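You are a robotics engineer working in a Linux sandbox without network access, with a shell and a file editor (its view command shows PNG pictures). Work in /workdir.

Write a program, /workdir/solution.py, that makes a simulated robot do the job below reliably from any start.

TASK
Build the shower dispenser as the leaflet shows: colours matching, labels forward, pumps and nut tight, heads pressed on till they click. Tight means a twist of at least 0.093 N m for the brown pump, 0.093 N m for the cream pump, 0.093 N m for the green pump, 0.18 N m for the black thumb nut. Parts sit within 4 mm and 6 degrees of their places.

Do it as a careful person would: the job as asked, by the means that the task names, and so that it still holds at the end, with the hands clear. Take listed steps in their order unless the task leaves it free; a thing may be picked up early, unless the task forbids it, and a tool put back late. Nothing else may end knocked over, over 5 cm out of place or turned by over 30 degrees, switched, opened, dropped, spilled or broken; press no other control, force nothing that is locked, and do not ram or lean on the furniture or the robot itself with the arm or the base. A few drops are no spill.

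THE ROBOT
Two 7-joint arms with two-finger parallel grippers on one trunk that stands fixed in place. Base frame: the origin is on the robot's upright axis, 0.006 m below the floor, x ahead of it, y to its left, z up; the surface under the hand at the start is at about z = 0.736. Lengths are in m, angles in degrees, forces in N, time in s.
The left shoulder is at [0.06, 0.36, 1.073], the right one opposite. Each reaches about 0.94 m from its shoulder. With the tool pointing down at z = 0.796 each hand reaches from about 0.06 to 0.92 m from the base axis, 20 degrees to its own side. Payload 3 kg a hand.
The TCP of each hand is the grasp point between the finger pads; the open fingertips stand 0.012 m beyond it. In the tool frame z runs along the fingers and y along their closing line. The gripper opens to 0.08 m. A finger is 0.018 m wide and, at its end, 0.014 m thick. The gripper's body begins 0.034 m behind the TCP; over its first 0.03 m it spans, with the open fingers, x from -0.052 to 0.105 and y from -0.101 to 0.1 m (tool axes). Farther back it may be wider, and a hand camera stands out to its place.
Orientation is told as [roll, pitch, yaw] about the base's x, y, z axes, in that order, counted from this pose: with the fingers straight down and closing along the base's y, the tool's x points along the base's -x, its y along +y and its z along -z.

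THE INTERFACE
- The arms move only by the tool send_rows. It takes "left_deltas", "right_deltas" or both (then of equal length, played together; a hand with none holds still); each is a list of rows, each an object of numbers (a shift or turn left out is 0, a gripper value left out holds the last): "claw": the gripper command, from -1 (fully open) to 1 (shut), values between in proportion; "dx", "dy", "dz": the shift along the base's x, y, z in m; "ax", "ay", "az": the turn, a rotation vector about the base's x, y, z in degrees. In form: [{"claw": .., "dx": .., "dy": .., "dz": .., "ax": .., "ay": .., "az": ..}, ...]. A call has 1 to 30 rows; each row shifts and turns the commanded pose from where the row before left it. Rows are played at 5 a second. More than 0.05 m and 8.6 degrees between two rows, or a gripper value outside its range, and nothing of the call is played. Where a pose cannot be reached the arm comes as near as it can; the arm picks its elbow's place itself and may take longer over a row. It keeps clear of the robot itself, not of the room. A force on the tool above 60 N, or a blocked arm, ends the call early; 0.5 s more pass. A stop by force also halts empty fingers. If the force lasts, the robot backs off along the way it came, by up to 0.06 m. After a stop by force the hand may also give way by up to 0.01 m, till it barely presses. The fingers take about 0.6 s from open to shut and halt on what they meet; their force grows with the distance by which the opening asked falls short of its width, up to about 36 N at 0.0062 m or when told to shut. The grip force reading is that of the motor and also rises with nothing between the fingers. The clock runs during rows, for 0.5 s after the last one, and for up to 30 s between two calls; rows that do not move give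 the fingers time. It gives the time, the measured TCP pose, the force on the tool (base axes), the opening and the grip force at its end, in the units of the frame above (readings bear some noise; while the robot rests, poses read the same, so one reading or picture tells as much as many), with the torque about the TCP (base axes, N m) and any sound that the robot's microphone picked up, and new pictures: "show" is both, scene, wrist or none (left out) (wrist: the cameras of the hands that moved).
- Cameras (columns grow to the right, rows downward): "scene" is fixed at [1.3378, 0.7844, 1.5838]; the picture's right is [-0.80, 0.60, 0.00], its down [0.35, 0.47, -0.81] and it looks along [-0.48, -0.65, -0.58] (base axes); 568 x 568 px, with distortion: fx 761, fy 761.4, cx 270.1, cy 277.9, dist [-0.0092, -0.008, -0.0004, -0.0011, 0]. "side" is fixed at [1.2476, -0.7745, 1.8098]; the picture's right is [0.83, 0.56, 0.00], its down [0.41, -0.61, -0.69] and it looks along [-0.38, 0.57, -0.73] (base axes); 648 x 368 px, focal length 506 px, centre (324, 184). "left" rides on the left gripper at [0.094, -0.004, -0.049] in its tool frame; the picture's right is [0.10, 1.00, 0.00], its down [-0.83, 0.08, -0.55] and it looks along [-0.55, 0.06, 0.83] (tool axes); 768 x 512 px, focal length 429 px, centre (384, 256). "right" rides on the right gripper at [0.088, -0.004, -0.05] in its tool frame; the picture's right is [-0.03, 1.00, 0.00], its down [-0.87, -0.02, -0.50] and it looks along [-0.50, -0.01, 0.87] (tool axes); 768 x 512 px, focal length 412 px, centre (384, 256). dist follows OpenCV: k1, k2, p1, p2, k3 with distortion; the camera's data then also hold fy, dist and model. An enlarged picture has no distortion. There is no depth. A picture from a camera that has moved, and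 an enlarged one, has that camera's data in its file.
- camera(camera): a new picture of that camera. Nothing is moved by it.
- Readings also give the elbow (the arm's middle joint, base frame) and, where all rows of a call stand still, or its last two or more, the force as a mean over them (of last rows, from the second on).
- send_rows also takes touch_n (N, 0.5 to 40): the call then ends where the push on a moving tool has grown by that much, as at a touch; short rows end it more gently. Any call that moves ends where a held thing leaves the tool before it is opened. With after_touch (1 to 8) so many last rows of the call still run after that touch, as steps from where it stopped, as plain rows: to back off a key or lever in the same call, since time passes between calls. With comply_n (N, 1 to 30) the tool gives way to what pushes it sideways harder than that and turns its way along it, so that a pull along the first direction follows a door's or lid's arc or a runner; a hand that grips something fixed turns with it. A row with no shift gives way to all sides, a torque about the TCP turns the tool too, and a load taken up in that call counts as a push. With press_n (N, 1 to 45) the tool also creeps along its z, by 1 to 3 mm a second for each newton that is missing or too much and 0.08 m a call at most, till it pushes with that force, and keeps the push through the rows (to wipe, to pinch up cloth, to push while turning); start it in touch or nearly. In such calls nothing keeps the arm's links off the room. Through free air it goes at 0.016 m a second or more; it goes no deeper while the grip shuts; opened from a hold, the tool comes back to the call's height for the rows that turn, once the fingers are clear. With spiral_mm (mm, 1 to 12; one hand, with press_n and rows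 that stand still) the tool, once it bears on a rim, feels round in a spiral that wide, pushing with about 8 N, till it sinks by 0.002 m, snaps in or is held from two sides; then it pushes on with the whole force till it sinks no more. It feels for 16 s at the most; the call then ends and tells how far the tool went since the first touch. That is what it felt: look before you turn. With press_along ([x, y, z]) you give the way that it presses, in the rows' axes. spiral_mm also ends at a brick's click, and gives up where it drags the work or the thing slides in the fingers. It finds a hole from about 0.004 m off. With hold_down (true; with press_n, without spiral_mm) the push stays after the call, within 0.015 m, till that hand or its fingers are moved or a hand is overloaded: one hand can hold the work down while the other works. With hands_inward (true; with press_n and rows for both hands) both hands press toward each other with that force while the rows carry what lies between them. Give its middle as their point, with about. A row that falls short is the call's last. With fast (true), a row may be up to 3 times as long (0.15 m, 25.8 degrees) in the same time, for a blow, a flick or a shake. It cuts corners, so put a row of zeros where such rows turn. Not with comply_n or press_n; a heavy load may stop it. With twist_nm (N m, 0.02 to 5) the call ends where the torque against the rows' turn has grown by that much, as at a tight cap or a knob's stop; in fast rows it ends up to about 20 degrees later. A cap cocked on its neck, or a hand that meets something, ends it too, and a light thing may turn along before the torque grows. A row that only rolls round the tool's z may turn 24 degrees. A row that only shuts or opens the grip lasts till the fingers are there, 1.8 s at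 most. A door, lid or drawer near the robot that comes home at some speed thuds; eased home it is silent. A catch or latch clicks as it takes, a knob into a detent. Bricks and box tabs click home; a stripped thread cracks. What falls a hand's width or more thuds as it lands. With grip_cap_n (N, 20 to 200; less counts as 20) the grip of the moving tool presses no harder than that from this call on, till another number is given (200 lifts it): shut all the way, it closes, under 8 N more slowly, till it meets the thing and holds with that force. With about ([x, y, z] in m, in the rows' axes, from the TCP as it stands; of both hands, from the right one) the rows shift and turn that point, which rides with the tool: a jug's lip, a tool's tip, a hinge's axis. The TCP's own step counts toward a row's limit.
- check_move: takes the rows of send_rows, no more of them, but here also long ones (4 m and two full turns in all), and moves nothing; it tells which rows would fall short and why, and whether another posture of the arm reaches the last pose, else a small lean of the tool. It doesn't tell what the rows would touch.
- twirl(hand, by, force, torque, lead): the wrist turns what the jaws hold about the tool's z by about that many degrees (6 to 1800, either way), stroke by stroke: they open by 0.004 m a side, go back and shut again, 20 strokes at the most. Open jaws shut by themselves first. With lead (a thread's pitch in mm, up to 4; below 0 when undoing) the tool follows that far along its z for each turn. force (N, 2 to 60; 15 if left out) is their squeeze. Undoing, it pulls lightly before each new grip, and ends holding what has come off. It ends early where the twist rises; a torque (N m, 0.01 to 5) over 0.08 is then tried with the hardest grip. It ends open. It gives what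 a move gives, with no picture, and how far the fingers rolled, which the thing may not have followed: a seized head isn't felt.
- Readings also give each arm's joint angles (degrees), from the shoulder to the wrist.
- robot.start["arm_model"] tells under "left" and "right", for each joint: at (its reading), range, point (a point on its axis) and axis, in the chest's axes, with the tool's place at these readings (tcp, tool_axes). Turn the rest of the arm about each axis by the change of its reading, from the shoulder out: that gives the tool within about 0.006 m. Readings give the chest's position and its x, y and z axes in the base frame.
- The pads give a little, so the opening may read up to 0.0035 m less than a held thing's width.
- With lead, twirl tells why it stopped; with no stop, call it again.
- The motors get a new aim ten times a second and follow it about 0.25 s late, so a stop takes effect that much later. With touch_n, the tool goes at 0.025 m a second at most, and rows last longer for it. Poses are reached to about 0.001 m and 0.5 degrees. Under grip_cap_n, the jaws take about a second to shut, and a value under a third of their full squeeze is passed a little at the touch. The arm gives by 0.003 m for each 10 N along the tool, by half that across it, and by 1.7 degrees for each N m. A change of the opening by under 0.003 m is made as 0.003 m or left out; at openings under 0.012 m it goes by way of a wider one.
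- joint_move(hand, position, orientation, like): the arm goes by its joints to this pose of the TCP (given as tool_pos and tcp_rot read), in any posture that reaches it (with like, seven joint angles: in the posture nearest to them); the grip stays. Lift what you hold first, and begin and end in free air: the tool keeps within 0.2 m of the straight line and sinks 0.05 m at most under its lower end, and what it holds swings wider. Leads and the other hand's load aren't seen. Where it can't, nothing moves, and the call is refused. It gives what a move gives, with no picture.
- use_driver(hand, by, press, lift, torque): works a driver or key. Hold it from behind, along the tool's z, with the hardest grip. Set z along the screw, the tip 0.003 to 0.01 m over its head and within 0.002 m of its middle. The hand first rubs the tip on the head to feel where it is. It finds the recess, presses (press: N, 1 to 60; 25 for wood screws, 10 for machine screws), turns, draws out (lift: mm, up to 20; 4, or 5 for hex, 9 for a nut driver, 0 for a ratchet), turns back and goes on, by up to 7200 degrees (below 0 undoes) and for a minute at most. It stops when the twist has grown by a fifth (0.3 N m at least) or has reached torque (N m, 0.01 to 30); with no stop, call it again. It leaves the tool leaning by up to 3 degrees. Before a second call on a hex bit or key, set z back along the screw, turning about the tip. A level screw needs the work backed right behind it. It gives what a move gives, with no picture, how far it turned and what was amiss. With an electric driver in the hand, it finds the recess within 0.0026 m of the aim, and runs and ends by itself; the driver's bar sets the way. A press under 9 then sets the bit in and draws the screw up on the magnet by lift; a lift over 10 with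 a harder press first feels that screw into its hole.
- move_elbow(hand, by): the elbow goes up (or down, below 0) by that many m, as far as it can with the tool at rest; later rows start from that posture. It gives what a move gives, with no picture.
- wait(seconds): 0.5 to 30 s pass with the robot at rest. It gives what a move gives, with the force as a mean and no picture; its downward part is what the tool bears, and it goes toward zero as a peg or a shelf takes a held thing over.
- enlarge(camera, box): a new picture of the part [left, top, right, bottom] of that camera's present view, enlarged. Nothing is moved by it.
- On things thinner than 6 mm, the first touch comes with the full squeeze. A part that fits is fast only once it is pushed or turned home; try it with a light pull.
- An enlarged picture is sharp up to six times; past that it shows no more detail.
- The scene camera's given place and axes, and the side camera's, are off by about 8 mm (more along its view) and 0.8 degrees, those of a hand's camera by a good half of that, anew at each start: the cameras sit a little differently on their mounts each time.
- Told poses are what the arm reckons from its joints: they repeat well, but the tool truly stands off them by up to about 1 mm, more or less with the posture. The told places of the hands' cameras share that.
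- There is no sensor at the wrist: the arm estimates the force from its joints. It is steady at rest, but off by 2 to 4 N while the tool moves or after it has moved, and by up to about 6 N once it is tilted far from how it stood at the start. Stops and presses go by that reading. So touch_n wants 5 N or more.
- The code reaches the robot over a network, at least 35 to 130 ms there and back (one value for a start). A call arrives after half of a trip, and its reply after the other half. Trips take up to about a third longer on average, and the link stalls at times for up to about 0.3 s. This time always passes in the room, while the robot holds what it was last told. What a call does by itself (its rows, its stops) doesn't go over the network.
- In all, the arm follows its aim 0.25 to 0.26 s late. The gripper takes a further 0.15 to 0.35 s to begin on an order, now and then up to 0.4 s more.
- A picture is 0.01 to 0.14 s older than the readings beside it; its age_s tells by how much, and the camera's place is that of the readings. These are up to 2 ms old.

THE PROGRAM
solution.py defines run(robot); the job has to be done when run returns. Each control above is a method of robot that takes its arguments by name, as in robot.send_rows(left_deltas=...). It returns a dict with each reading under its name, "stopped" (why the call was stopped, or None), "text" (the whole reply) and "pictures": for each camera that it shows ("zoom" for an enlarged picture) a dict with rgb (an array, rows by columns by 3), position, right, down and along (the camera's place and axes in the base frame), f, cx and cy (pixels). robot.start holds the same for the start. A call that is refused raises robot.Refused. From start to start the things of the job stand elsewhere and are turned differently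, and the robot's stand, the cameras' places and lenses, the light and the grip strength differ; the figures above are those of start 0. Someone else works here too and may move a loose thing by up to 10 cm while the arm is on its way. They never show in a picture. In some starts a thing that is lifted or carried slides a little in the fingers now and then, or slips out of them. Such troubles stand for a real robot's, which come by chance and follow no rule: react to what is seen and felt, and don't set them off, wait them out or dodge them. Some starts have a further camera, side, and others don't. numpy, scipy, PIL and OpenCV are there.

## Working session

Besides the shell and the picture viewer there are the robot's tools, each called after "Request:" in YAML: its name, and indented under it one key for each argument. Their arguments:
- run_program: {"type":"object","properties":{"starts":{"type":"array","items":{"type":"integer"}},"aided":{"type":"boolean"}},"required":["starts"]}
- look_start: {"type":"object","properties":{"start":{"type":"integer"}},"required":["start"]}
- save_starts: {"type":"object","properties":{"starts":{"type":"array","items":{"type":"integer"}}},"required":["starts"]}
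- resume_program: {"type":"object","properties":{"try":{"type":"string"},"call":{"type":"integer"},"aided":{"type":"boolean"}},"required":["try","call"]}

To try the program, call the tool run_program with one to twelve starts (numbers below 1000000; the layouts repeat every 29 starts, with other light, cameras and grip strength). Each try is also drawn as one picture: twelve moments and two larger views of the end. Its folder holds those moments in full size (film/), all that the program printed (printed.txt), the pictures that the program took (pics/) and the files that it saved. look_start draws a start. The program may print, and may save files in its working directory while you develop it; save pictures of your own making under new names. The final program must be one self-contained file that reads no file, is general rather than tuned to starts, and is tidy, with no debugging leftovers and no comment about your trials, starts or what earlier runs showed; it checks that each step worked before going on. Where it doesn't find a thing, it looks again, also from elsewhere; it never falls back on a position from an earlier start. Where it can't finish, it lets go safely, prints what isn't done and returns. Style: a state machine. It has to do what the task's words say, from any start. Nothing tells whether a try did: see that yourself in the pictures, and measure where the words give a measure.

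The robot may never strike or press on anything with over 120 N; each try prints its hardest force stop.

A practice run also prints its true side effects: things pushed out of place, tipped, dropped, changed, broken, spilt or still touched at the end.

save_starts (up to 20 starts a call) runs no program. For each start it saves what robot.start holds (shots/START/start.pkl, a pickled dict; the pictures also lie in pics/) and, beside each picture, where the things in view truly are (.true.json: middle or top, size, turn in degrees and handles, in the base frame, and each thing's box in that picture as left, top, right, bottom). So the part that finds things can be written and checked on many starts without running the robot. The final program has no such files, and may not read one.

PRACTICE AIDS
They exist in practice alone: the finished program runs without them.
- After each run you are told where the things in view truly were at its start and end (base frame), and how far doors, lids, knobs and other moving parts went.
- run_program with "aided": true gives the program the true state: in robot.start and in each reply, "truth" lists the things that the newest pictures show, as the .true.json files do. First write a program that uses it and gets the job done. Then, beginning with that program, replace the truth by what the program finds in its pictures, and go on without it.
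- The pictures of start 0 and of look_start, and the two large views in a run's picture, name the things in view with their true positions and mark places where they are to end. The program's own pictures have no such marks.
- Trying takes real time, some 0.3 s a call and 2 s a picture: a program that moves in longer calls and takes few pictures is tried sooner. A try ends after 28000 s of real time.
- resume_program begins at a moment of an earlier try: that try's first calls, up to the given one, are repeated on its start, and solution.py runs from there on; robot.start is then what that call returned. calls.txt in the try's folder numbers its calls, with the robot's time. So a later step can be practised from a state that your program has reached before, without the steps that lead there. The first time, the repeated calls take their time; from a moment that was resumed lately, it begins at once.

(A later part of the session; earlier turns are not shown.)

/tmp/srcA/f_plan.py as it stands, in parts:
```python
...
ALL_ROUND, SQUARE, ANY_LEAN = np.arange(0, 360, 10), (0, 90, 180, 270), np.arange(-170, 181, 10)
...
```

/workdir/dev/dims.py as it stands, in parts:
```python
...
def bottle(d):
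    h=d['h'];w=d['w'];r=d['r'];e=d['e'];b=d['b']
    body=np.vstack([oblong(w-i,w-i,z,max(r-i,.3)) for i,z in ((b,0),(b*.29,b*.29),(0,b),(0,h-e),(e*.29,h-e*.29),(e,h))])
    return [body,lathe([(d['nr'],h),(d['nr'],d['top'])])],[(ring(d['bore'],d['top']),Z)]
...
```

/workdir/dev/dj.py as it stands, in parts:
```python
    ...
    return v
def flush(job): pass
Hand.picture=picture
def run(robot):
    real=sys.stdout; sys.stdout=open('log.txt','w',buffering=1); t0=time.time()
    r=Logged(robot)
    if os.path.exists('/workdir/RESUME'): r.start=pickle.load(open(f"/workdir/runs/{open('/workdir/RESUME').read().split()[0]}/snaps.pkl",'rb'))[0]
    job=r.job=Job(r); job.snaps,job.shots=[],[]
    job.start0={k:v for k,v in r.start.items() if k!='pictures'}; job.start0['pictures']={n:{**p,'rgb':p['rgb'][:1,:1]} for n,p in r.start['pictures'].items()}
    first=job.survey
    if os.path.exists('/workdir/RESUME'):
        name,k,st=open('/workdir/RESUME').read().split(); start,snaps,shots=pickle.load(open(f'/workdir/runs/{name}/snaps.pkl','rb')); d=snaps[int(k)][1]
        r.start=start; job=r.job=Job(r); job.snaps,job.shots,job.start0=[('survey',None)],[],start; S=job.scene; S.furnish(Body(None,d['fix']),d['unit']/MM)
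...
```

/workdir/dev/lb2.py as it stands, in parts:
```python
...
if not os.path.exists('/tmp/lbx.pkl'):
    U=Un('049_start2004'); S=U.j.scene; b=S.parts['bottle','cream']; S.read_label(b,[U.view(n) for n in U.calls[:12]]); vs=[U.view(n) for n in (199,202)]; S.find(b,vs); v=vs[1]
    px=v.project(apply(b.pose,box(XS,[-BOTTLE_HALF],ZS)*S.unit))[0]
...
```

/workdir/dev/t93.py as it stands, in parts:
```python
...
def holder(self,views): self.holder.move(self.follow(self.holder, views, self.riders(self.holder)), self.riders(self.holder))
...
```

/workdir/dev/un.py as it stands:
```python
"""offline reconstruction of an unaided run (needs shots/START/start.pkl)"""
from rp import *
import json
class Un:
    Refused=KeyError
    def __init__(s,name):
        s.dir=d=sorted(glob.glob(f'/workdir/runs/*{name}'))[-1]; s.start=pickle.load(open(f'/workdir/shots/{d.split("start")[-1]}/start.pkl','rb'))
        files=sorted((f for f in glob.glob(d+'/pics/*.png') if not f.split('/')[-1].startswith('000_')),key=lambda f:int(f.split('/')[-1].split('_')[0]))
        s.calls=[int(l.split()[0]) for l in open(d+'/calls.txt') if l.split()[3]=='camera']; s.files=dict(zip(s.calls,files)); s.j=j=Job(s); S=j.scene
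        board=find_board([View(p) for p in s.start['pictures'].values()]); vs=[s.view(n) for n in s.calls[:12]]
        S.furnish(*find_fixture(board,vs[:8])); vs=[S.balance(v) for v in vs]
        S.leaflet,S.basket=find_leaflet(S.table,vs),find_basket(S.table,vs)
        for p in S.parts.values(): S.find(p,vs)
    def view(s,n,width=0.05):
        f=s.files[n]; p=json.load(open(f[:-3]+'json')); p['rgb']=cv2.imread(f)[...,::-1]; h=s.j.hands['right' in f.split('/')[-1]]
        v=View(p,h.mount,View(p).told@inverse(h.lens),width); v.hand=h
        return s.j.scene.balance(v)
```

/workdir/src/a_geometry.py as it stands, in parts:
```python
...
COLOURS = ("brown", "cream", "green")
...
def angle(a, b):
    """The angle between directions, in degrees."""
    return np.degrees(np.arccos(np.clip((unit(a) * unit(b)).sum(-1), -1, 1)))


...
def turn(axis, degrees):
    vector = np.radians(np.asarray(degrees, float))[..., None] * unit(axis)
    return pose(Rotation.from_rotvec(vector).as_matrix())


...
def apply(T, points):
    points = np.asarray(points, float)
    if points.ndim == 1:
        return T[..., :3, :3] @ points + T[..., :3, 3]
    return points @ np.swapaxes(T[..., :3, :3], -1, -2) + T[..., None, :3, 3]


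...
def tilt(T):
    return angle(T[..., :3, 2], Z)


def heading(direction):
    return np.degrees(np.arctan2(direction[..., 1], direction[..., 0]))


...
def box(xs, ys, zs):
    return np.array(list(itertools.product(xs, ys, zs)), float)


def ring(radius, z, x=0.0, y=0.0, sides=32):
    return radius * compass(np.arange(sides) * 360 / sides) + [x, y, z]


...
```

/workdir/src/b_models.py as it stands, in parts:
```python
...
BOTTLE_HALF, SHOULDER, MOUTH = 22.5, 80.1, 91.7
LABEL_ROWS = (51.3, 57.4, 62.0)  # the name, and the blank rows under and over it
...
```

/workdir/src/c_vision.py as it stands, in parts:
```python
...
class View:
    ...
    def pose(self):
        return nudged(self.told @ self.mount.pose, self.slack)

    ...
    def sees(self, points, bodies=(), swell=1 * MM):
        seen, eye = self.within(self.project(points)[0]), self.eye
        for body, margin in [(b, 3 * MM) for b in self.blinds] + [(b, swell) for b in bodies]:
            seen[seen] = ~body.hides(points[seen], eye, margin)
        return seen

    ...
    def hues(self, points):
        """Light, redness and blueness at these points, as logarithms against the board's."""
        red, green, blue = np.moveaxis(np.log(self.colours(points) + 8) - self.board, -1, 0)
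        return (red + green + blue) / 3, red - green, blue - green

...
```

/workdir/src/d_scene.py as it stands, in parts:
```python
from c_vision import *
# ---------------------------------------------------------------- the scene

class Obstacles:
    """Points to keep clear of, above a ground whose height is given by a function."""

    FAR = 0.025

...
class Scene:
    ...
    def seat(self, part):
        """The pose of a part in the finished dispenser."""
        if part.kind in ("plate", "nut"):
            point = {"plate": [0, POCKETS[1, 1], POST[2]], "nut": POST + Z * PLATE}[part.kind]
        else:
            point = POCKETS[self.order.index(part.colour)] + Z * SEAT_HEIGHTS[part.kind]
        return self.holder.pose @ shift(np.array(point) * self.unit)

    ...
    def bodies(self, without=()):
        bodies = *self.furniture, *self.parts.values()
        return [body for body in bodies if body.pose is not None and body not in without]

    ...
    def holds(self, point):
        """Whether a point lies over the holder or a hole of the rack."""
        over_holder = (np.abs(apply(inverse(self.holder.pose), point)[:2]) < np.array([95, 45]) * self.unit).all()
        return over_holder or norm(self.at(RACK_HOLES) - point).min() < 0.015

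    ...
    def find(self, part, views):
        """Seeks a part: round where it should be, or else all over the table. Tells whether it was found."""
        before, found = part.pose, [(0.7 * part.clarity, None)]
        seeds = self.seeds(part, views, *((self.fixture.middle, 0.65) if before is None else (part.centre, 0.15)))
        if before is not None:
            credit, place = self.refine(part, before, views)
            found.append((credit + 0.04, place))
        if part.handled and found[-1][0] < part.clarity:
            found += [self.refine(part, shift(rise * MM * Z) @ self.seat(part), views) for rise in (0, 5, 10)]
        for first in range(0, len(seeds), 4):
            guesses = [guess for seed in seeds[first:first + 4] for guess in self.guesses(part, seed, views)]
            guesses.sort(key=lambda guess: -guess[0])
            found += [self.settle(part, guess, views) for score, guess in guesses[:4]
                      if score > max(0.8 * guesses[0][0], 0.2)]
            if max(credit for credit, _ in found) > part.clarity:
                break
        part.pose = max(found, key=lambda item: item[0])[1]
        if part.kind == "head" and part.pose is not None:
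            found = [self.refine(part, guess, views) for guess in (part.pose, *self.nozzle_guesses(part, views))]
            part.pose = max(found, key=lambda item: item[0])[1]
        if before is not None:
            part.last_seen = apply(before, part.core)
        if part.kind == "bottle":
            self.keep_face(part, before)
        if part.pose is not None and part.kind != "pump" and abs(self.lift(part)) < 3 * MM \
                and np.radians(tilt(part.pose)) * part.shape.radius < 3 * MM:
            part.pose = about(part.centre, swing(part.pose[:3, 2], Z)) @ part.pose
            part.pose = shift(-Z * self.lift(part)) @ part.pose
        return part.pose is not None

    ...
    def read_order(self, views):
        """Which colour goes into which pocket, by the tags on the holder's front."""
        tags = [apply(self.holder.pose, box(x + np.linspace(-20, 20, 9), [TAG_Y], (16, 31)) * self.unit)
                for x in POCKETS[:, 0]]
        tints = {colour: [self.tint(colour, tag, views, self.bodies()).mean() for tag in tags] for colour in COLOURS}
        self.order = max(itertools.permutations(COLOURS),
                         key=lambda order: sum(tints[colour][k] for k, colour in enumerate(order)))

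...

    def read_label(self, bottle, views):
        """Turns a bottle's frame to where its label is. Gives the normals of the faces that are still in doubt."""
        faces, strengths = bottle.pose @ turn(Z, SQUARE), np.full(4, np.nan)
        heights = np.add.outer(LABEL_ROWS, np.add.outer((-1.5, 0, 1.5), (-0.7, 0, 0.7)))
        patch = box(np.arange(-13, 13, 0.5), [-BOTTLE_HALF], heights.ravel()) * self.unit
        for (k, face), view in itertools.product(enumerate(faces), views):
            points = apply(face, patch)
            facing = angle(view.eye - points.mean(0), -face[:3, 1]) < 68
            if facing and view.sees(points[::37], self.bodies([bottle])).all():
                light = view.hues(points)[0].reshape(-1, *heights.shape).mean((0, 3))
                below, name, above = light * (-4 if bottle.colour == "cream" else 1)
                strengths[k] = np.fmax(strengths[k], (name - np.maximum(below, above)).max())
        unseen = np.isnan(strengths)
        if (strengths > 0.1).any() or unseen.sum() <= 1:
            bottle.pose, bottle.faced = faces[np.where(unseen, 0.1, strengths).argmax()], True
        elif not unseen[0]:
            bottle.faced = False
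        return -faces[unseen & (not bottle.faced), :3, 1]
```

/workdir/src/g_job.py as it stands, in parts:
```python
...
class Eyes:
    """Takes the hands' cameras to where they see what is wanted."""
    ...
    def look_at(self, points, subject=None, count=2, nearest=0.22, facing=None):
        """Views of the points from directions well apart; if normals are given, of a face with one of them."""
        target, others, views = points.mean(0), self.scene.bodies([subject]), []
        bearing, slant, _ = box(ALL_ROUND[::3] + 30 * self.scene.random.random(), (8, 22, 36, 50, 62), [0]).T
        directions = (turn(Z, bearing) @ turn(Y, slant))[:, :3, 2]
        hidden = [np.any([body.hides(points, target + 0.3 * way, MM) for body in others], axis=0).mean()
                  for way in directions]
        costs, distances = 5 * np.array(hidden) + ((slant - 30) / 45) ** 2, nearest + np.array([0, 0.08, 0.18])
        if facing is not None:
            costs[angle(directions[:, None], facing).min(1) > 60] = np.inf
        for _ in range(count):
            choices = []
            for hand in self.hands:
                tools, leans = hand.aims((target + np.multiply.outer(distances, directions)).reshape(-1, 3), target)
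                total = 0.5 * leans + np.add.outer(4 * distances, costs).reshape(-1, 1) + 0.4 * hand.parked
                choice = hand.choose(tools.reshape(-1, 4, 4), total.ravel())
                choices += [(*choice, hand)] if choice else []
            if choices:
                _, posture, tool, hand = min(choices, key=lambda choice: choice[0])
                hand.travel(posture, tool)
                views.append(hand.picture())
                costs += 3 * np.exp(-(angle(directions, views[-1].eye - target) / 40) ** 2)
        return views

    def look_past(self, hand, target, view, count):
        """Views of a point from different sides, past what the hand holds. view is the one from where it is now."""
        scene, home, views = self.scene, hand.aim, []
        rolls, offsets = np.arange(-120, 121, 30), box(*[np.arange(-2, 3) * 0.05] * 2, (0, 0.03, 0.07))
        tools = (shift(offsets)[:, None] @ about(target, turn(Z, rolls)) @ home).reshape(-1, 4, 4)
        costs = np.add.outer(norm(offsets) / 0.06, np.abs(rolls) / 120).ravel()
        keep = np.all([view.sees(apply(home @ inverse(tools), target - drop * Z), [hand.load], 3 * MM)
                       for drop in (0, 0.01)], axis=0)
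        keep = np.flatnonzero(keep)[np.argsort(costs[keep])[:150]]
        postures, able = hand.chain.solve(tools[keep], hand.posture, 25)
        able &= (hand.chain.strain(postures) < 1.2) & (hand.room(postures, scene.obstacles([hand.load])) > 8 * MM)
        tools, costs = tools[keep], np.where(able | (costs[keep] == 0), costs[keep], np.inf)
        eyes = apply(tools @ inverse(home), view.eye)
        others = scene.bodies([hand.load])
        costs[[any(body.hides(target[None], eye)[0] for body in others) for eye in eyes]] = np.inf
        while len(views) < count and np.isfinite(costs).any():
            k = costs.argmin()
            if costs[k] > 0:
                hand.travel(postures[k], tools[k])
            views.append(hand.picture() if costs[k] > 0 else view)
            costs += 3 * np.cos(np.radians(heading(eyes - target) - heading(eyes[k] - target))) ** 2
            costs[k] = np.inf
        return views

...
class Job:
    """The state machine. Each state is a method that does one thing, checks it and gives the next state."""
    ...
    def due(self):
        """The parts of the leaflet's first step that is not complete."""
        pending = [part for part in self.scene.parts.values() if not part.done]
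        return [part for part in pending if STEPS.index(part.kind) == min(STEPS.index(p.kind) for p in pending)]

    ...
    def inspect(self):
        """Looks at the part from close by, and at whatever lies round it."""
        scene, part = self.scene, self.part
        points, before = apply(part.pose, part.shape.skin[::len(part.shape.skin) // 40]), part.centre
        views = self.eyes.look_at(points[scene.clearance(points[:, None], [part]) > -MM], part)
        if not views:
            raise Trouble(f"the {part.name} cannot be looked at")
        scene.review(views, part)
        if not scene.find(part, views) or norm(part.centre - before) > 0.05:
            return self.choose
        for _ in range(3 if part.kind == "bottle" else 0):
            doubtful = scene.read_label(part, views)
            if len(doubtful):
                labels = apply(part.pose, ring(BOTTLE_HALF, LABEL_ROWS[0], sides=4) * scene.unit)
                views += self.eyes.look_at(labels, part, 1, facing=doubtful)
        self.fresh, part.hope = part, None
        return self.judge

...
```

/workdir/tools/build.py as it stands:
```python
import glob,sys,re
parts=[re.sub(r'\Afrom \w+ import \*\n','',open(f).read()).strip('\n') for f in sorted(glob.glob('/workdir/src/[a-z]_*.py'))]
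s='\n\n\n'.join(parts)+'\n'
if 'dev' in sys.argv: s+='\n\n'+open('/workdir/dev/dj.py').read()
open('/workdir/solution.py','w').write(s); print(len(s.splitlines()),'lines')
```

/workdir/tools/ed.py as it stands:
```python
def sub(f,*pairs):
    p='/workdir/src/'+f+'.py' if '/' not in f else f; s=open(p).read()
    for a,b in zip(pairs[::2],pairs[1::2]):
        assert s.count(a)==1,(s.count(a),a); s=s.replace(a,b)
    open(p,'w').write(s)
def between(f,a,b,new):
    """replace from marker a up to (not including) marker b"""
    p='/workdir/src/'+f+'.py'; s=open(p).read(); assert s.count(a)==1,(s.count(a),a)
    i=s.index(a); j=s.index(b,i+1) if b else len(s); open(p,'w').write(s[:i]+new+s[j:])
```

```bash
cd /workdir/tools && cat > e8.py <<'E'
from ed import *
between('d_scene','    def read_label(self, bottle, views):',None,'''    def lettering(self, bottle, face, view):
        """How clearly a line of print stands out on a bottle's face, shadows apart; nan if the view cannot tell."""
        heights = np.arange(40, 78, 0.5)
        points = apply(face, box(np.arange(-13, 13, 0.5), [-BOTTLE_HALF], heights) * self.unit)
        rows = apply(face, box(np.linspace(-13, 13, 5), [-BOTTLE_HALF], np.add(LABEL_ROWS, (-2, 0, 2))) * self.unit)
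        slant = angle(view.eye - rows.mean(0), -face[:3, 1])
        if slant > 68 or not view.sees(rows, self.bodies([bottle])).all():
            return np.nan
        ink = view.hues(points)[0].reshape(-1, len(heights)) * (-4 if bottle.colour == "cream" else 1)
        lines = ndimage.uniform_filter1d(ndimage.white_tophat(ink, (1, 19)).mean(0), 3)
        below, name, above = np.interp(np.add.outer(LABEL_ROWS, np.arange(-2, 3)), heights, lines)
        strength = (name - np.maximum(below, above)).max()
        return strength if strength > LEGIBLE or (strength < LEGIBLE / 2 and slant < 64) else np.nan

    def read_label(self, bottle, views):
        """Turns a bottle's frame to where its label is. Gives the normals of the faces that still want a look:
        those that may bear the label, or, in the holder, the one that is only believed to."""
        faces = bottle.pose @ turn(Z, SQUARE)
        strengths = np.fmax.reduce([[self.lettering(bottle, face, view) for face in faces] for view in views])
        unseen, read = np.isnan(strengths), (strengths > LEGIBLE).any()
        if read or unseen.sum() <= 1:
            bottle.pose, bottle.faced = faces[np.where(unseen, LEGIBLE, strengths).argmax()], True
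        elif not unseen[0]:
            bottle.faced = False
        if bottle.faced:
            return [-bottle.pose[:3, 1]] if not read and self.holds(bottle.centre) else []
        return list(-faces[unseen, :3, 1])
''')
sub('d_scene','''# ---------------------------------------------------------------- the scene

''','''# ---------------------------------------------------------------- the scene

LEGIBLE = 0.1  # the least contrast of a bottle's printed name


''')
sub('g_job','''        for _ in range(3 if part.kind == "bottle" else 0):
            doubtful = scene.read_label(part, views)
            if len(doubtful):
                labels = apply(part.pose, ring(BOTTLE_HALF, LABEL_ROWS[0], sides=4) * scene.unit)
                views += self.eyes.look_at(labels, part, 1, facing=doubtful)
''','''        if part.kind == "bottle":
            self.eyes.seek_label(part, views)
''','''    def look_past(self, hand, target, view, count):''','''    def seek_label(self, bottle, views):
        """Looks at more faces of a bottle till it is known which one bears the label."""
        doubtful = self.scene.read_label(bottle, views)
        for _ in range(3):
            if doubtful:
                middles = apply(bottle.pose, np.outer(LABEL_ROWS, Z) * self.scene.unit)
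                labels = middles[:, None] + np.array(doubtful) * BOTTLE_HALF * self.scene.unit
                views = views + self.look_at(labels.reshape(-1, 3), bottle, 1, facing=np.array(doubtful))
                doubtful = self.scene.read_label(bottle, views)

    def look_past(self, hand, target, view, count):''','''.min(1) > 60] = np.inf''','''.min(1) > 57] = np.inf''')
E
tail -n 5 ../src/d_scene.py; PYTHONPATH=. python e8.py; cd ..; grep -n "faced" src/*.py; sed -n 1,330p src/f_plan.py
```

```text
        if (strengths > 0.1).any() or unseen.sum() <= 1:
            bottle.pose, bottle.faced = faces[np.where(unseen, 0.1, strengths).argmax()], True
        elif not unseen[0]:
            bottle.faced = False
        return -faces[unseen & (not bottle.faced), :3, 1]
src/d_scene.py:34:        self.round, self.faced = kind in ("pump", "nut"), kind != "bottle"
src/d_scene.py:373:        bottle.faced &= before is not None and bottle.pose is not None
src/d_scene.py:374:        if bottle.faced:
src/d_scene.py:377:            bottle.pose, bottle.faced = ways[changes.argmin()], bool(changes.min() < 1)
src/d_scene.py:400:            bottle.pose, bottle.faced = faces[np.where(unseen, LEGIBLE, strengths).argmax()], True
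src/d_scene.py:402:            bottle.faced = False
src/d_scene.py:403:        if bottle.faced:
src/g_job.py:263:        if entered and part in self.due and part.faced and turned < 5:
src/g_job.py:285:        self.move = planner.best(barred if part in self.due and part.faced else barred + ["seat"])
from e_arm import *
# ---------------------------------------------------------------- planning

ANY_LEAN = np.arange(-170, 181, 10)
LEAST_GAP, GRAZE = 0.6 * MM, -3 * MM  # the gap that a move leaves, and the overlap that is risked as a last resort
RAKE_OPENING, STEP_IN = 8 * MM, np.array([0.04 * Z])
EASING = 0.037  # how far the leaflet or the board's end is slid where it is in the way
# How high over its seat a part starts its way down, and how far the tool may lean from its axis then.
RISE = {"bottle": 0.055, "pump": 0.085, "plate": 0.045, "nut": 0.032, "head": 0.036}
SEAT_LEAN = {"bottle": 25, "pump": 100, "plate": 22, "nut": 7, "head": 13}


def hold(point, width, cost, closings=ALL_ROUND, leans=ANY_LEAN, backs=(3,), rolls=(0,), cants=(0,)):
    """Ways to take a part at a point (mm, degrees). The tool is turned round the part's axis, canted towards one
    finger, leant round its closing line, rolled round its own axis, and kept so far back."""
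    closing, lean, back, roll, cant = np.array(list(itertools.product(closings, leans, backs, rolls, cants)), float).T
    poses = turn(Z, closing) @ turn(X, cant) @ turn(Y, lean) @ pose(TOOL_DOWN) @ turn(Z, roll)
    return np.array(point), poses @ shift(np.outer(-back * MM, Z)), width, cost + 0.03 * np.abs(back - backs[0])


HOLDS = {
    "bottle": [hold((0, 0, MOUTH), 21.6, 0, leans=(0, -10, 10, -20, 20), backs=(2, 4)),
               hold((0, 0, SHOULDER), 45, 0.5, SQUARE, np.arange(-30, 31, 10), (-8, 0)),
               *(hold((0, 0, z), 45, cost, SQUARE, np.arange(-130, 131, 10), (4, 14, 22))
                 for z, cost in ((25, 1), (42, 0.7), (60, 0.7)))],
    "pump": [hold((0, 0, COLLAR / 2), 29.7, 0, backs=(2, 5)),
             hold((0, 0, 13), 29.7, 0.3, leans=np.arange(-50, 51, 10), backs=[5]),
             *(hold((0, 0, COLLAR / 2), width, cost, leans=(-90, 90), backs=[back], rolls=(-roll, roll))
               for roll, width, back, cost in ((90, COLLAR, 20, 1.5), (70, 24.5, 20, 2.5), (50, 29, 20, 2.5),
                                               (20, 33, 9, 1.5))),
             *(hold((0, 0, z), width, cost) for z, width, cost in
               ((29, 13.1, 1.2), (37, 6.3, 1.2), (42, 6.3, 1.5), (-12, 11.3, 0.8), (-16, 11.3, 1.2),
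                (-38, 3.8, 2), (-50, 3.8, 2.3), (-62, 3.8, 2.6)))],
    "plate": [*(hold((x, LIP_Y, LIP), 2, (x / 55) ** 2, (0, 180), np.arange(-40, 41, 5), (0, 1, 2, 3))
                for x in (0, -31, 31, -55, 55)),
              *(hold((x, LIP_Y, LIP), 2, SLIDING_ONLY, (0, 180), np.arange(-45, 46, 5), (2, 6), cants=(0, -15, 15))
                for x in (-85, 85))],
    "nut": [hold((0, 0, 9.6), 23.2, 0, backs=(4, 6)), hold((0, 0, 13), 23.2, 0.3, backs=(4, 6)),
            hold((0, 0, 13), 23.2, 1.2, leans=np.arange(-50, 51, 5), backs=[10]),
            hold((0, 0, 6.5), 23.2, 0.6, leans=np.arange(130, 231, 10), backs=(5, 7, 9))],
    "head": [*(hold((0, 0, z), 24.1, cost, backs=(5, 2, 7)) for z, cost in ((HEAD / 2, 0), (14, 0.3), (3, 0.6))),
             hold((0, 0, 14), 24.1, 1.2, leans=np.arange(-50, 51, 5), backs=[10]),
             hold((0, 0, HEAD / 2), 28, 2, backs=[7], cants=(-22, 22)),
             hold((0, 0, HEAD / 2), 29, 3.5, backs=(5, 9), cants=(-45, 45, -68, 68)),
             hold((0, -25, 14), 6.3, 1.5, (90, 270), backs=(2, 5)),
             hold((0, -13.5, 10), 51, 1.2, (0, 180, -12, 12, 168, 192), backs=(3, 7), cants=(0, -22, 22))],
}


@dataclass
class Grips:
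    """Poses of the tool in a part's own frame, each with its width and cost."""
    poses: np.ndarray
    widths: np.ndarray
    costs: np.ndarray

    def __getitem__(self, index):
        return Grips(self.poses[index], self.widths[index], self.costs[index])

    @property
    def leans(self):
        return angle(self.poses[..., :3, 2], -Z)


@dataclass
class Move:
    """One way to take a part and set it down. entry is the tool's pose in the part's frame before the fingers shut.
    The ways are offsets of the tool from where it grips or lets go."""
    hand: Hand
    grip: Grips
    cost: float
    pick_posture: np.ndarray
    entry: np.ndarray = None
    opening: float = 0.0
    way_in: np.ndarray = None
    way_out: np.ndarray = None
    purpose: str = None
    goal: np.ndarray = None
    way_down: np.ndarray = None
    way_back: np.ndarray = None
    place_posture: np.ndarray = None


@cache
def grips_of(kind, shape, scale):
    found = [(shift(point * scale) @ poses, np.full(len(poses), width * scale), costs)
             for point, poses, width, costs in HOLDS[kind]]
    grips = Grips(*map(np.concatenate, zip(*found)))
    return grips[tool_room(grips.poses, grips.widths + 2 * MM, Obstacles(shape.skin)) > LEAST_GAP]


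@cache
def rakes(depth):
    """Tool poses for pushing along x: the lowest so many metres of the fingers are just behind and above the origin."""
    leans = np.concatenate([turn(Y, np.arange(-48, 49, 12)), turn(X, (-24, -12, 12, 24))])
    turns = (turn(Z, SQUARE)[:, None] @ leans @ pose(TOOL_DOWN)).reshape(-1, 4, 4)
    fingers = np.vstack(pads(RAKE_OPENING))
    x, y, z = np.moveaxis(apply(turns, fingers[:, :3]) + np.outer(fingers[:, 3], X - Z), -1, 0)
    low = z < z.min(1, keepdims=True) + depth
    return shift(-np.c_[x.max(1, where=low, initial=-1), y.mean(1, where=low), z.min(1)]) @ turns


def way_room(tools, widths, ways, obstacles):
    """The least gap that the gripper leaves on a way from each pose."""
    room, widths = np.full(len(tools), Obstacles.FAR), np.broadcast_to(widths, len(tools))
    for offset in along(ways):
        hopeful = room > LEAST_GAP
        moved = (shift(offset) @ tools)[hopeful]
        room[hopeful] = np.minimum(room[hopeful], tool_room(moved, widths[hopeful], obstacles))
    return room


def ways_back(tools, widths, obstacles):
    """For each pose, a clear way between it and free air for the open gripper, and the gap on that way."""
    back = -tools[:, :3, 2]
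    ways, room = np.zeros((len(tools), 1, 3)), np.zeros(len(tools))
    for direction in (back, back * 0 + Z, unit(back * [1, 1, 0.15])):
        todo = room <= LEAST_GAP
        ways[todo, 0] = 0.05 * direction[todo]
        room[todo] = way_room(tools[todo], np.broadcast_to(widths, len(tools))[todo], ways[todo], obstacles)
    return ways, room


def tightness(room):
    return np.where(room > LEAST_GAP, 1.5 * np.exp(-room / (2.5 * MM)), np.inf)


def stroke(hands, tools, costs, opening, way, obstacles):
    """The cheapest move that sets the tool down at one of these poses and takes it along a way; or None."""
    keep = np.flatnonzero(way_room(tools, opening, np.vstack([way, way[-1] + STEP_IN]), obstacles) > 1.5 * MM)
    keep, moves = keep[np.argsort(costs[keep])[:100]], []
    for hand in hands:
        above, strain = hand.reach_along(tools[keep], [STEP_IN, way], obstacles)
        moves += [Move(hand, None, cost, posture, tool, opening, STEP_IN, way)
                  for tool, cost, posture in zip(tools[keep], costs[keep] + strain, above) if cost < np.inf]
    return min(moves, key=lambda move: move.cost, default=None)


class Planner:
    """Finds a hand, a grip and clear ways to bring one part nearer to its seat."""

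    def __init__(self, scene, hands, part, place=None, others=None, hasty=False):
        self.scene, self.hands, self.part = scene, hands, part
        self.others = others or scene.obstacles(without=[part])
        self.holder = next((hand for hand in hands if hand.load is part and place is None), None)
        self.builder = min(hands, key=lambda hand: norm(hand.chain.points[0] - scene.seat(part)[:3, 3]))
        self.place, self.hasty = part.pose if place is None else place, hasty
        if part.round and 20 < tilt(self.place) < 160 and not self.holder:
            self.place = frame(self.place[:3, 2], Z, self.place[:3, 3])

    def supposing(self, place):
        """A planner that tries only the plain ways of taking the part, from another place."""
        return Planner(self.scene, self.hands, self.part, place, self.others, hasty=True)

    # -- taking the part

    @cached_property
    def everything(self):
        return Obstacles(np.vstack([self.others.points, apply(self.place, self.part.shape.skin)]), self.scene.ground)

    def gaps_along(self, place, way):
        skin = apply(place, self.part.shape.rough_skin)
        return self.scene.clearance(skin + along(way, 0.006)[:, None], [self.part])

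    def exits(self):
        """Ways on which the part itself comes free."""
        if tilt(self.place) < 25 and self.place[2, 3] > self.scene.ground(self.place[:3, 3]) + 5 * MM \
                and self.scene.holds(self.place[:3, 3]):
            return [np.outer([0.01, RISE[self.part.kind]], unit(self.place[:3, 2] + Z))]
        ways = [np.array([0.01 * Z, 0.06 * Z])]
        if self.hasty:
            return ways
        ways += [np.array([0.01 * (Z + side), 0.05 * (Z + side)]) for side in 0.6 * compass(ALL_ROUND[::3])]
        ways += [np.array([0.004 * Z + 0.002 * side, 0.02 * Z + length * side])
                 for length in (0.06, 0.12) for side in compass(ALL_ROUND[::2])]
        exits = []
        for way in ways:
            gaps = self.gaps_along(self.place, np.vstack([way, way[-1] + 0.06 * Z]))
            if gaps.min() > min(gaps[0], 0) - 0.5 * MM and gaps[-3:].min() > 5 * MM and gaps[5:].min() > MM:
                exits.append((norm(way[-1, :2]) - 8 * gaps.mean(), way))
        return [way for _, way in sorted(exits, key=lambda item: item[0])[:12]]

    @cached_property
    def picks(self):
        """The first halves of all moves, the cheapest first."""
        if self.holder:
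            grip = Grips(inverse(self.holder.hold), self.holder.width + 2 * MM, self.holder.grip.costs)
            return [Move(self.holder, grip, 0.0, self.holder.posture)]
        grips = grips_of(self.part.kind, self.part.shape, self.scene.unit)
        grips = grips[grips.costs < (1 if self.hasty else SLIDING_ONLY)]
        grips = grips[angle((self.place @ grips.poses)[:, :3, 2], -Z) < 72]
        grips = grips[tool_room(self.place @ grips.poses, grips.widths + 5 * MM, self.others) > LEAST_GAP]
        tools, count = self.place @ grips.poses, len(grips.costs)
        costs, openings, ways_in = np.full(count, np.inf), np.zeros(count), np.zeros((count, 1, 3))
        for spare, extra in ((0.012, 0), (0.005, 0.8)):
            todo = np.isinf(costs)
            openings[todo] = grips.widths[todo] + spare
            ways_in[todo], room = ways_back(tools[todo], openings[todo], self.everything)
            costs[todo] = tightness(room) + extra
        ways_out, squeeze = np.zeros((count, 2, 3)), np.full(count, np.inf)
        for rank, way in enumerate(self.exits()):
            todo = np.flatnonzero(np.isfinite(costs) & (squeeze > 0.1 + 0.03 * rank))
            cost = tightness(way_room(tools[todo], grips.widths[todo], way, self.others)) + 0.03 * rank
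            better = cost < squeeze[todo]
            ways_out[todo[better]], squeeze[todo[better]] = way, cost[better]
        costs = np.maximum(costs, squeeze) + grips.costs + self.scene.dread(tools)
        costs += (angle(tools[:, :3, 2], -Z) / 70) ** 2
        keep, picks = np.flatnonzero(np.isfinite(costs)), []
        for hand in self.hands:
            above, strain = hand.reach_along(tools[keep], [ways_in[keep], ways_out[keep]], self.others)
            picks += [Move(hand, grips[k], cost, posture, grips.poses[k], openings[k], ways_in[k], ways_out[k])
                      for k, cost, posture in zip(keep, costs[keep] + strain, above) if cost < np.inf]
        return sorted(picks, key=lambda pick: pick.cost)

    @property
    def pick_cost(self):
        return self.picks[0].cost if self.picks else np.inf

    # -- setting it down

    def cheapest(self, purpose, goals, goal_costs, rise, dislike):
        """The cheapest move to any of the goals and that goal's number. dislike(grip) adds to a grip's cost."""
        leans = angle(goals[:, 2, :3], -np.reshape([pick.grip.poses[:3, 2] for pick in self.picks], (-1, 1, 3)))
        totals = np.add.outer([pick.cost + dislike(pick.grip) for pick in self.picks], goal_costs)
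        totals += np.where(leans < 102, (leans / 90) ** 2, np.inf)
        bounds, any_spin = totals.min(1, initial=np.inf), self.part.round and (tilt(goals) < 45).all()
        best, least, tried, way_down = (None, None), np.inf, set(), np.array([rise * Z])
        for number in np.argsort(bounds, kind="stable"):
            if bounds[number] + 0.2 + 0.03 * len(tried) >= least or len(tried) > (120 if self.hasty else 300):
                break
            pick, total = self.picks[number], totals[number]
            hand, grip = pick.hand, pick.grip
            key = (hand.name, *(grip.poses[2] if any_spin else grip.poses[:3]).round(2).ravel())
            if key in tried:
                continue
            tried.add(key)
            tools = goals @ grip.poses
            keep = np.flatnonzero(hand.near(tools) & (total < least))
            keep = keep[tool_room(tools[keep], grip.widths + 8 * MM, self.others) > LEAST_GAP]
            keep = keep[np.argsort(total[keep])[:80]]
            ways, room = ways_back(tools[keep], grip.widths + 8 * MM, self.others)
            room = np.minimum(room, way_room(tools[keep], grip.widths, way_down, self.others))
            keep, ways, room = (values[room > LEAST_GAP] for values in (keep, ways, room))
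            above, strain = hand.reach_along(tools[keep], [way_down, ways], self.others)
            total = total[keep] + tightness(room) + strain + self.scene.dread(tools[keep])
            total += 0.08 * np.abs(above - pick.pick_posture).max(1, initial=0)
            if total.min(initial=np.inf) < least:
                k, least = total.argmin(), total.min()
                best = replace(pick, cost=least, purpose=purpose, goal=goals[keep[k]], way_down=way_down,
                               way_back=ways[k], place_posture=above[k]), keep[k]
        return best

    def leading_on(self, purpose, goals, rests, costs, rise, sequel, dislike=lambda grip: 0):
        """A cheap move to one of the goals, such that sequel() finds a next move from where the part then rests."""
        for _ in range(2 if self.hasty else 5):
            move, k = self.cheapest(purpose, goals, costs, rise, dislike)
            if not move or sequel(self.supposing(rests[k])):
                return move
            steps = difference(rests, rests[k])
            alike = (norm(steps[:, 3:]) < 0.8) | (self.part.round and tilt(rests[k]) < 20)
            costs = costs + np.where(alike & (norm(steps[:, :3]) < 0.04), np.inf, 0.3 * alike)
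        return None

    def to_seat(self):
        part = self.part
        seat = shift(Z * PUMP_PERCH * self.scene.unit * (part.kind == "pump")) @ self.scene.seat(part)
        goals = seat @ turn(Z, np.arange(0, 360, 15) if part.round else [0])

        def dislike(grip):
            weak = grip.costs > (0.9 if part.kind in ("bottle", "plate") else 0.5)
            nozzle_unseen = part.kind == "head" and angle(grip.poses[:3, 0], -Y) > 19
            return np.inf if grip.leans > SEAT_LEAN[part.kind] or weak or nozzle_unseen else grip.leans / 60

        return self.cheapest("seat", goals, np.zeros(len(goals)), RISE[part.kind], dislike)[0]

    def to_rack(self):
        holes = self.scene.at(RACK_HOLES)
        depths = np.outer(np.r_[np.arange(-65, -12, 4), 8], Z) * self.scene.unit
        holes = holes[self.scene.clearance(holes[:, None] + depths, [self.part, self.scene.fixture]) > 6 * MM]
        drop, spin, hole = box((0, 8, 22), np.arange(0, 360, 20), range(len(holes))).reshape(-1, 3).T
        rests = shift(holes[hole.astype(int)]) @ turn(Z, spin)
        goals = shift(np.outer(drop * MM, Z)) @ rests

        def dislike(grip):
            out_of_sight = apply(inverse(grip.poses), self.part.core)[0] < -0.015
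            return 2.0 * out_of_sight

        return self.leading_on("rack", goals, rests, drop / 20, RISE["pump"], Planner.to_seat, dislike)

    def spot_costs(self, points, radius=0.02):
        """How unfit places are for the part: too near other things, or too far from the arms that need it."""
        def distance(height):
            standing = self.others.points[self.others.points[:, 2] > self.scene.fixture.pose[2, 3] + height]
            return cKDTree(thinned(standing[:, :2], 0.003)).query(points[:, :2])[0]

        def stretch(hands):
            return np.min([norm((points - hand.chain.points[0])[:, :2]) for hand in hands], axis=0)

        room = distance(MM) - radius
        takers = {pick.hand for pick in self.picks if pick.cost < self.pick_cost + 2} or self.hands
        return (2 * np.exp(-room / 0.02) + 3 * np.exp(-distance(0.035) / 0.05)
                + sum(15 * np.clip(stretch(hands) - 0.73, 0, None) for hands in (takers, [self.builder])))

    def spots(self, radius):
        """Free places with their costs: on the board and, for small parts, on top of the rack or the fitted plate."""
        scene, inset, plate = self.scene, radius / MM + 10, self.scene.parts["plate", "steel"]
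        cells = scene.at(box(np.arange(BOARD_X[0] + inset, BOARD_X[1] - inset, 10),
                             np.arange(BOARD_Y[0] + inset, BOARD_Y[1] - inset, 10), [0]))
        costs, found = self.spot_costs(cells, radius) + 0.2 * scene.random.random(len(cells)), []
        for _ in range(16):
            found.append((cells[costs.argmin()], costs.min()))
            costs[norm(cells - found[-1][0]) < 0.06] = np.inf
        if self.part.kind in ("nut", "head"):
            found += [(ledge, 3.5) for ledge in scene.at((RACK_HOLES[1:] + RACK_HOLES[:-1]) / 2)]
            if scene.parts["nut", "black"].done:
                found += [(ledge, 3.5) for ledge in apply(plate.pose, box((-52, 52), [40], [PLATE]) * scene.unit)]
        spots, costs = map(np.array, zip(*found))
        leans = np.array([0, -0.75, 0.75]) * min(SEAT_LEAN[self.part.kind], 40)
        turns = turn(Z, ALL_ROUND[::3])[:, None] @ turn(Y, leans)
        tools = (shift(spots + 0.02 * Z)[:, None, None] @ turns @ pose(TOOL_DOWN)).reshape(-1, 4, 4)
        able = tool_room(tools, 0.04, self.others) > LEAST_GAP
        able[able] = np.isfinite(self.builder.reach(tools[able], self.others)[1])
        costs += 2.5 * ~able.reshape(len(spots), -1).any(1)
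        return [(spots[k], costs[k]) for k in np.argsort(costs)[:7]]

    def to_spot(self, up, sequel):
        """A move that sets the part on a free spot, with this direction of its own upward."""
        if not self.picks:
            return None
        shape, goals, rests, costs = self.part.shape, [], [], []
```

```bash
cd /workdir/tools && cat > e9.py <<'E'
from ed import *
sub('d_scene','''        those that may bear the label, or, in the holder, the one that is only believed to."""''','''        in the holder always the front one, and else those that may bear the label."""''',
'''        if bottle.faced:
            return [-bottle.pose[:3, 1]] if not read and self.holds(bottle.centre) else []
        return list(-faces[unseen, :3, 1])
''','''        front = unseen & (angle(faces[:, :3, 1], self.holder.pose[:3, 1]) < 45)
        in_doubt = front if front.any() and not read and self.holds(bottle.centre) else unseen & (not bottle.faced)
        return -faces[in_doubt, :3, 1]
''')
sub('g_job','''            if doubtful:
''','''            if len(doubtful):
''','np.array(doubtful) * BOTTLE_HALF','doubtful * BOTTLE_HALF','facing=np.array(doubtful)','facing=doubtful')
sub('/workdir/dev/dj.py','''def flush(job): pass
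''','''def flush(job): pass
if os.path.exists('/workdir/WRONGLABEL'):
    _seek=Eyes.seek_label
    def seek(self,b,views):
        _seek(self,b,views)
        if b.faced and not hasattr(b,'fooled') and tilt(b.pose)<10 and not self.scene.holds(b.centre):
            b.fooled=True; a={'brown':90,'cream':-90,'green':180}[b.colour]; b.pose=b.pose@turn(Z,a); print('FOOLED',b.name,a)
    Eyes.seek_label=seek
    _due=Job.due.fget
    Job.due=property(lambda self:[p for p in _due(self) if p.kind=='bottle'])
''')
E
PYTHONPATH=. python e9.py; cd ..; touch WRONGLABEL; cat LIMIT; python tools/build.py dev; cd dev; cat > lb5.py <<'E'
from un import *
U=Un('049_start2004'); S=U.j.scene
vs0=[U.view(n) for n in U.calls[:12]]; S.read_order(vs0)
for c in COLOURS:
    b=S.parts['bottle',c]; print(c,S.read_label(b,vs0),b.faced,heading(b.pose[:3,0]))
for c in ('brown','green'):
    p=S.parts['bottle',c]; p.pose=S.seat(p); p.done=True
b=S.parts['bottle','cream']
vs=[U.view(n) for n in (199,202)]; S.find(b,vs); print(S.read_label(b,vs),b.faced,heading(b.pose[:3,0]))
b.pose=S.seat(b); vs=[U.view(n) for n in (229,231)]; S.find(b,vs); print(S.read_label(b,vs),b.faced,heading(b.pose[:3,0]))
E
OPENBLAS_NUM_THREADS=1 python lb5.py
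```

```text
25
2902 lines
brown [] True 104.04650410640188
cream [] True -77.3747921768372
green [[ 0.92809917 -0.37233309  0.        ]
 [ 0.37233309  0.92809917  0.        ]] False -21.85957702604757
[] True -77.49478966291234
[[-0.99356284  0.11328193  0.00031028]] True -96.50451000052878
```

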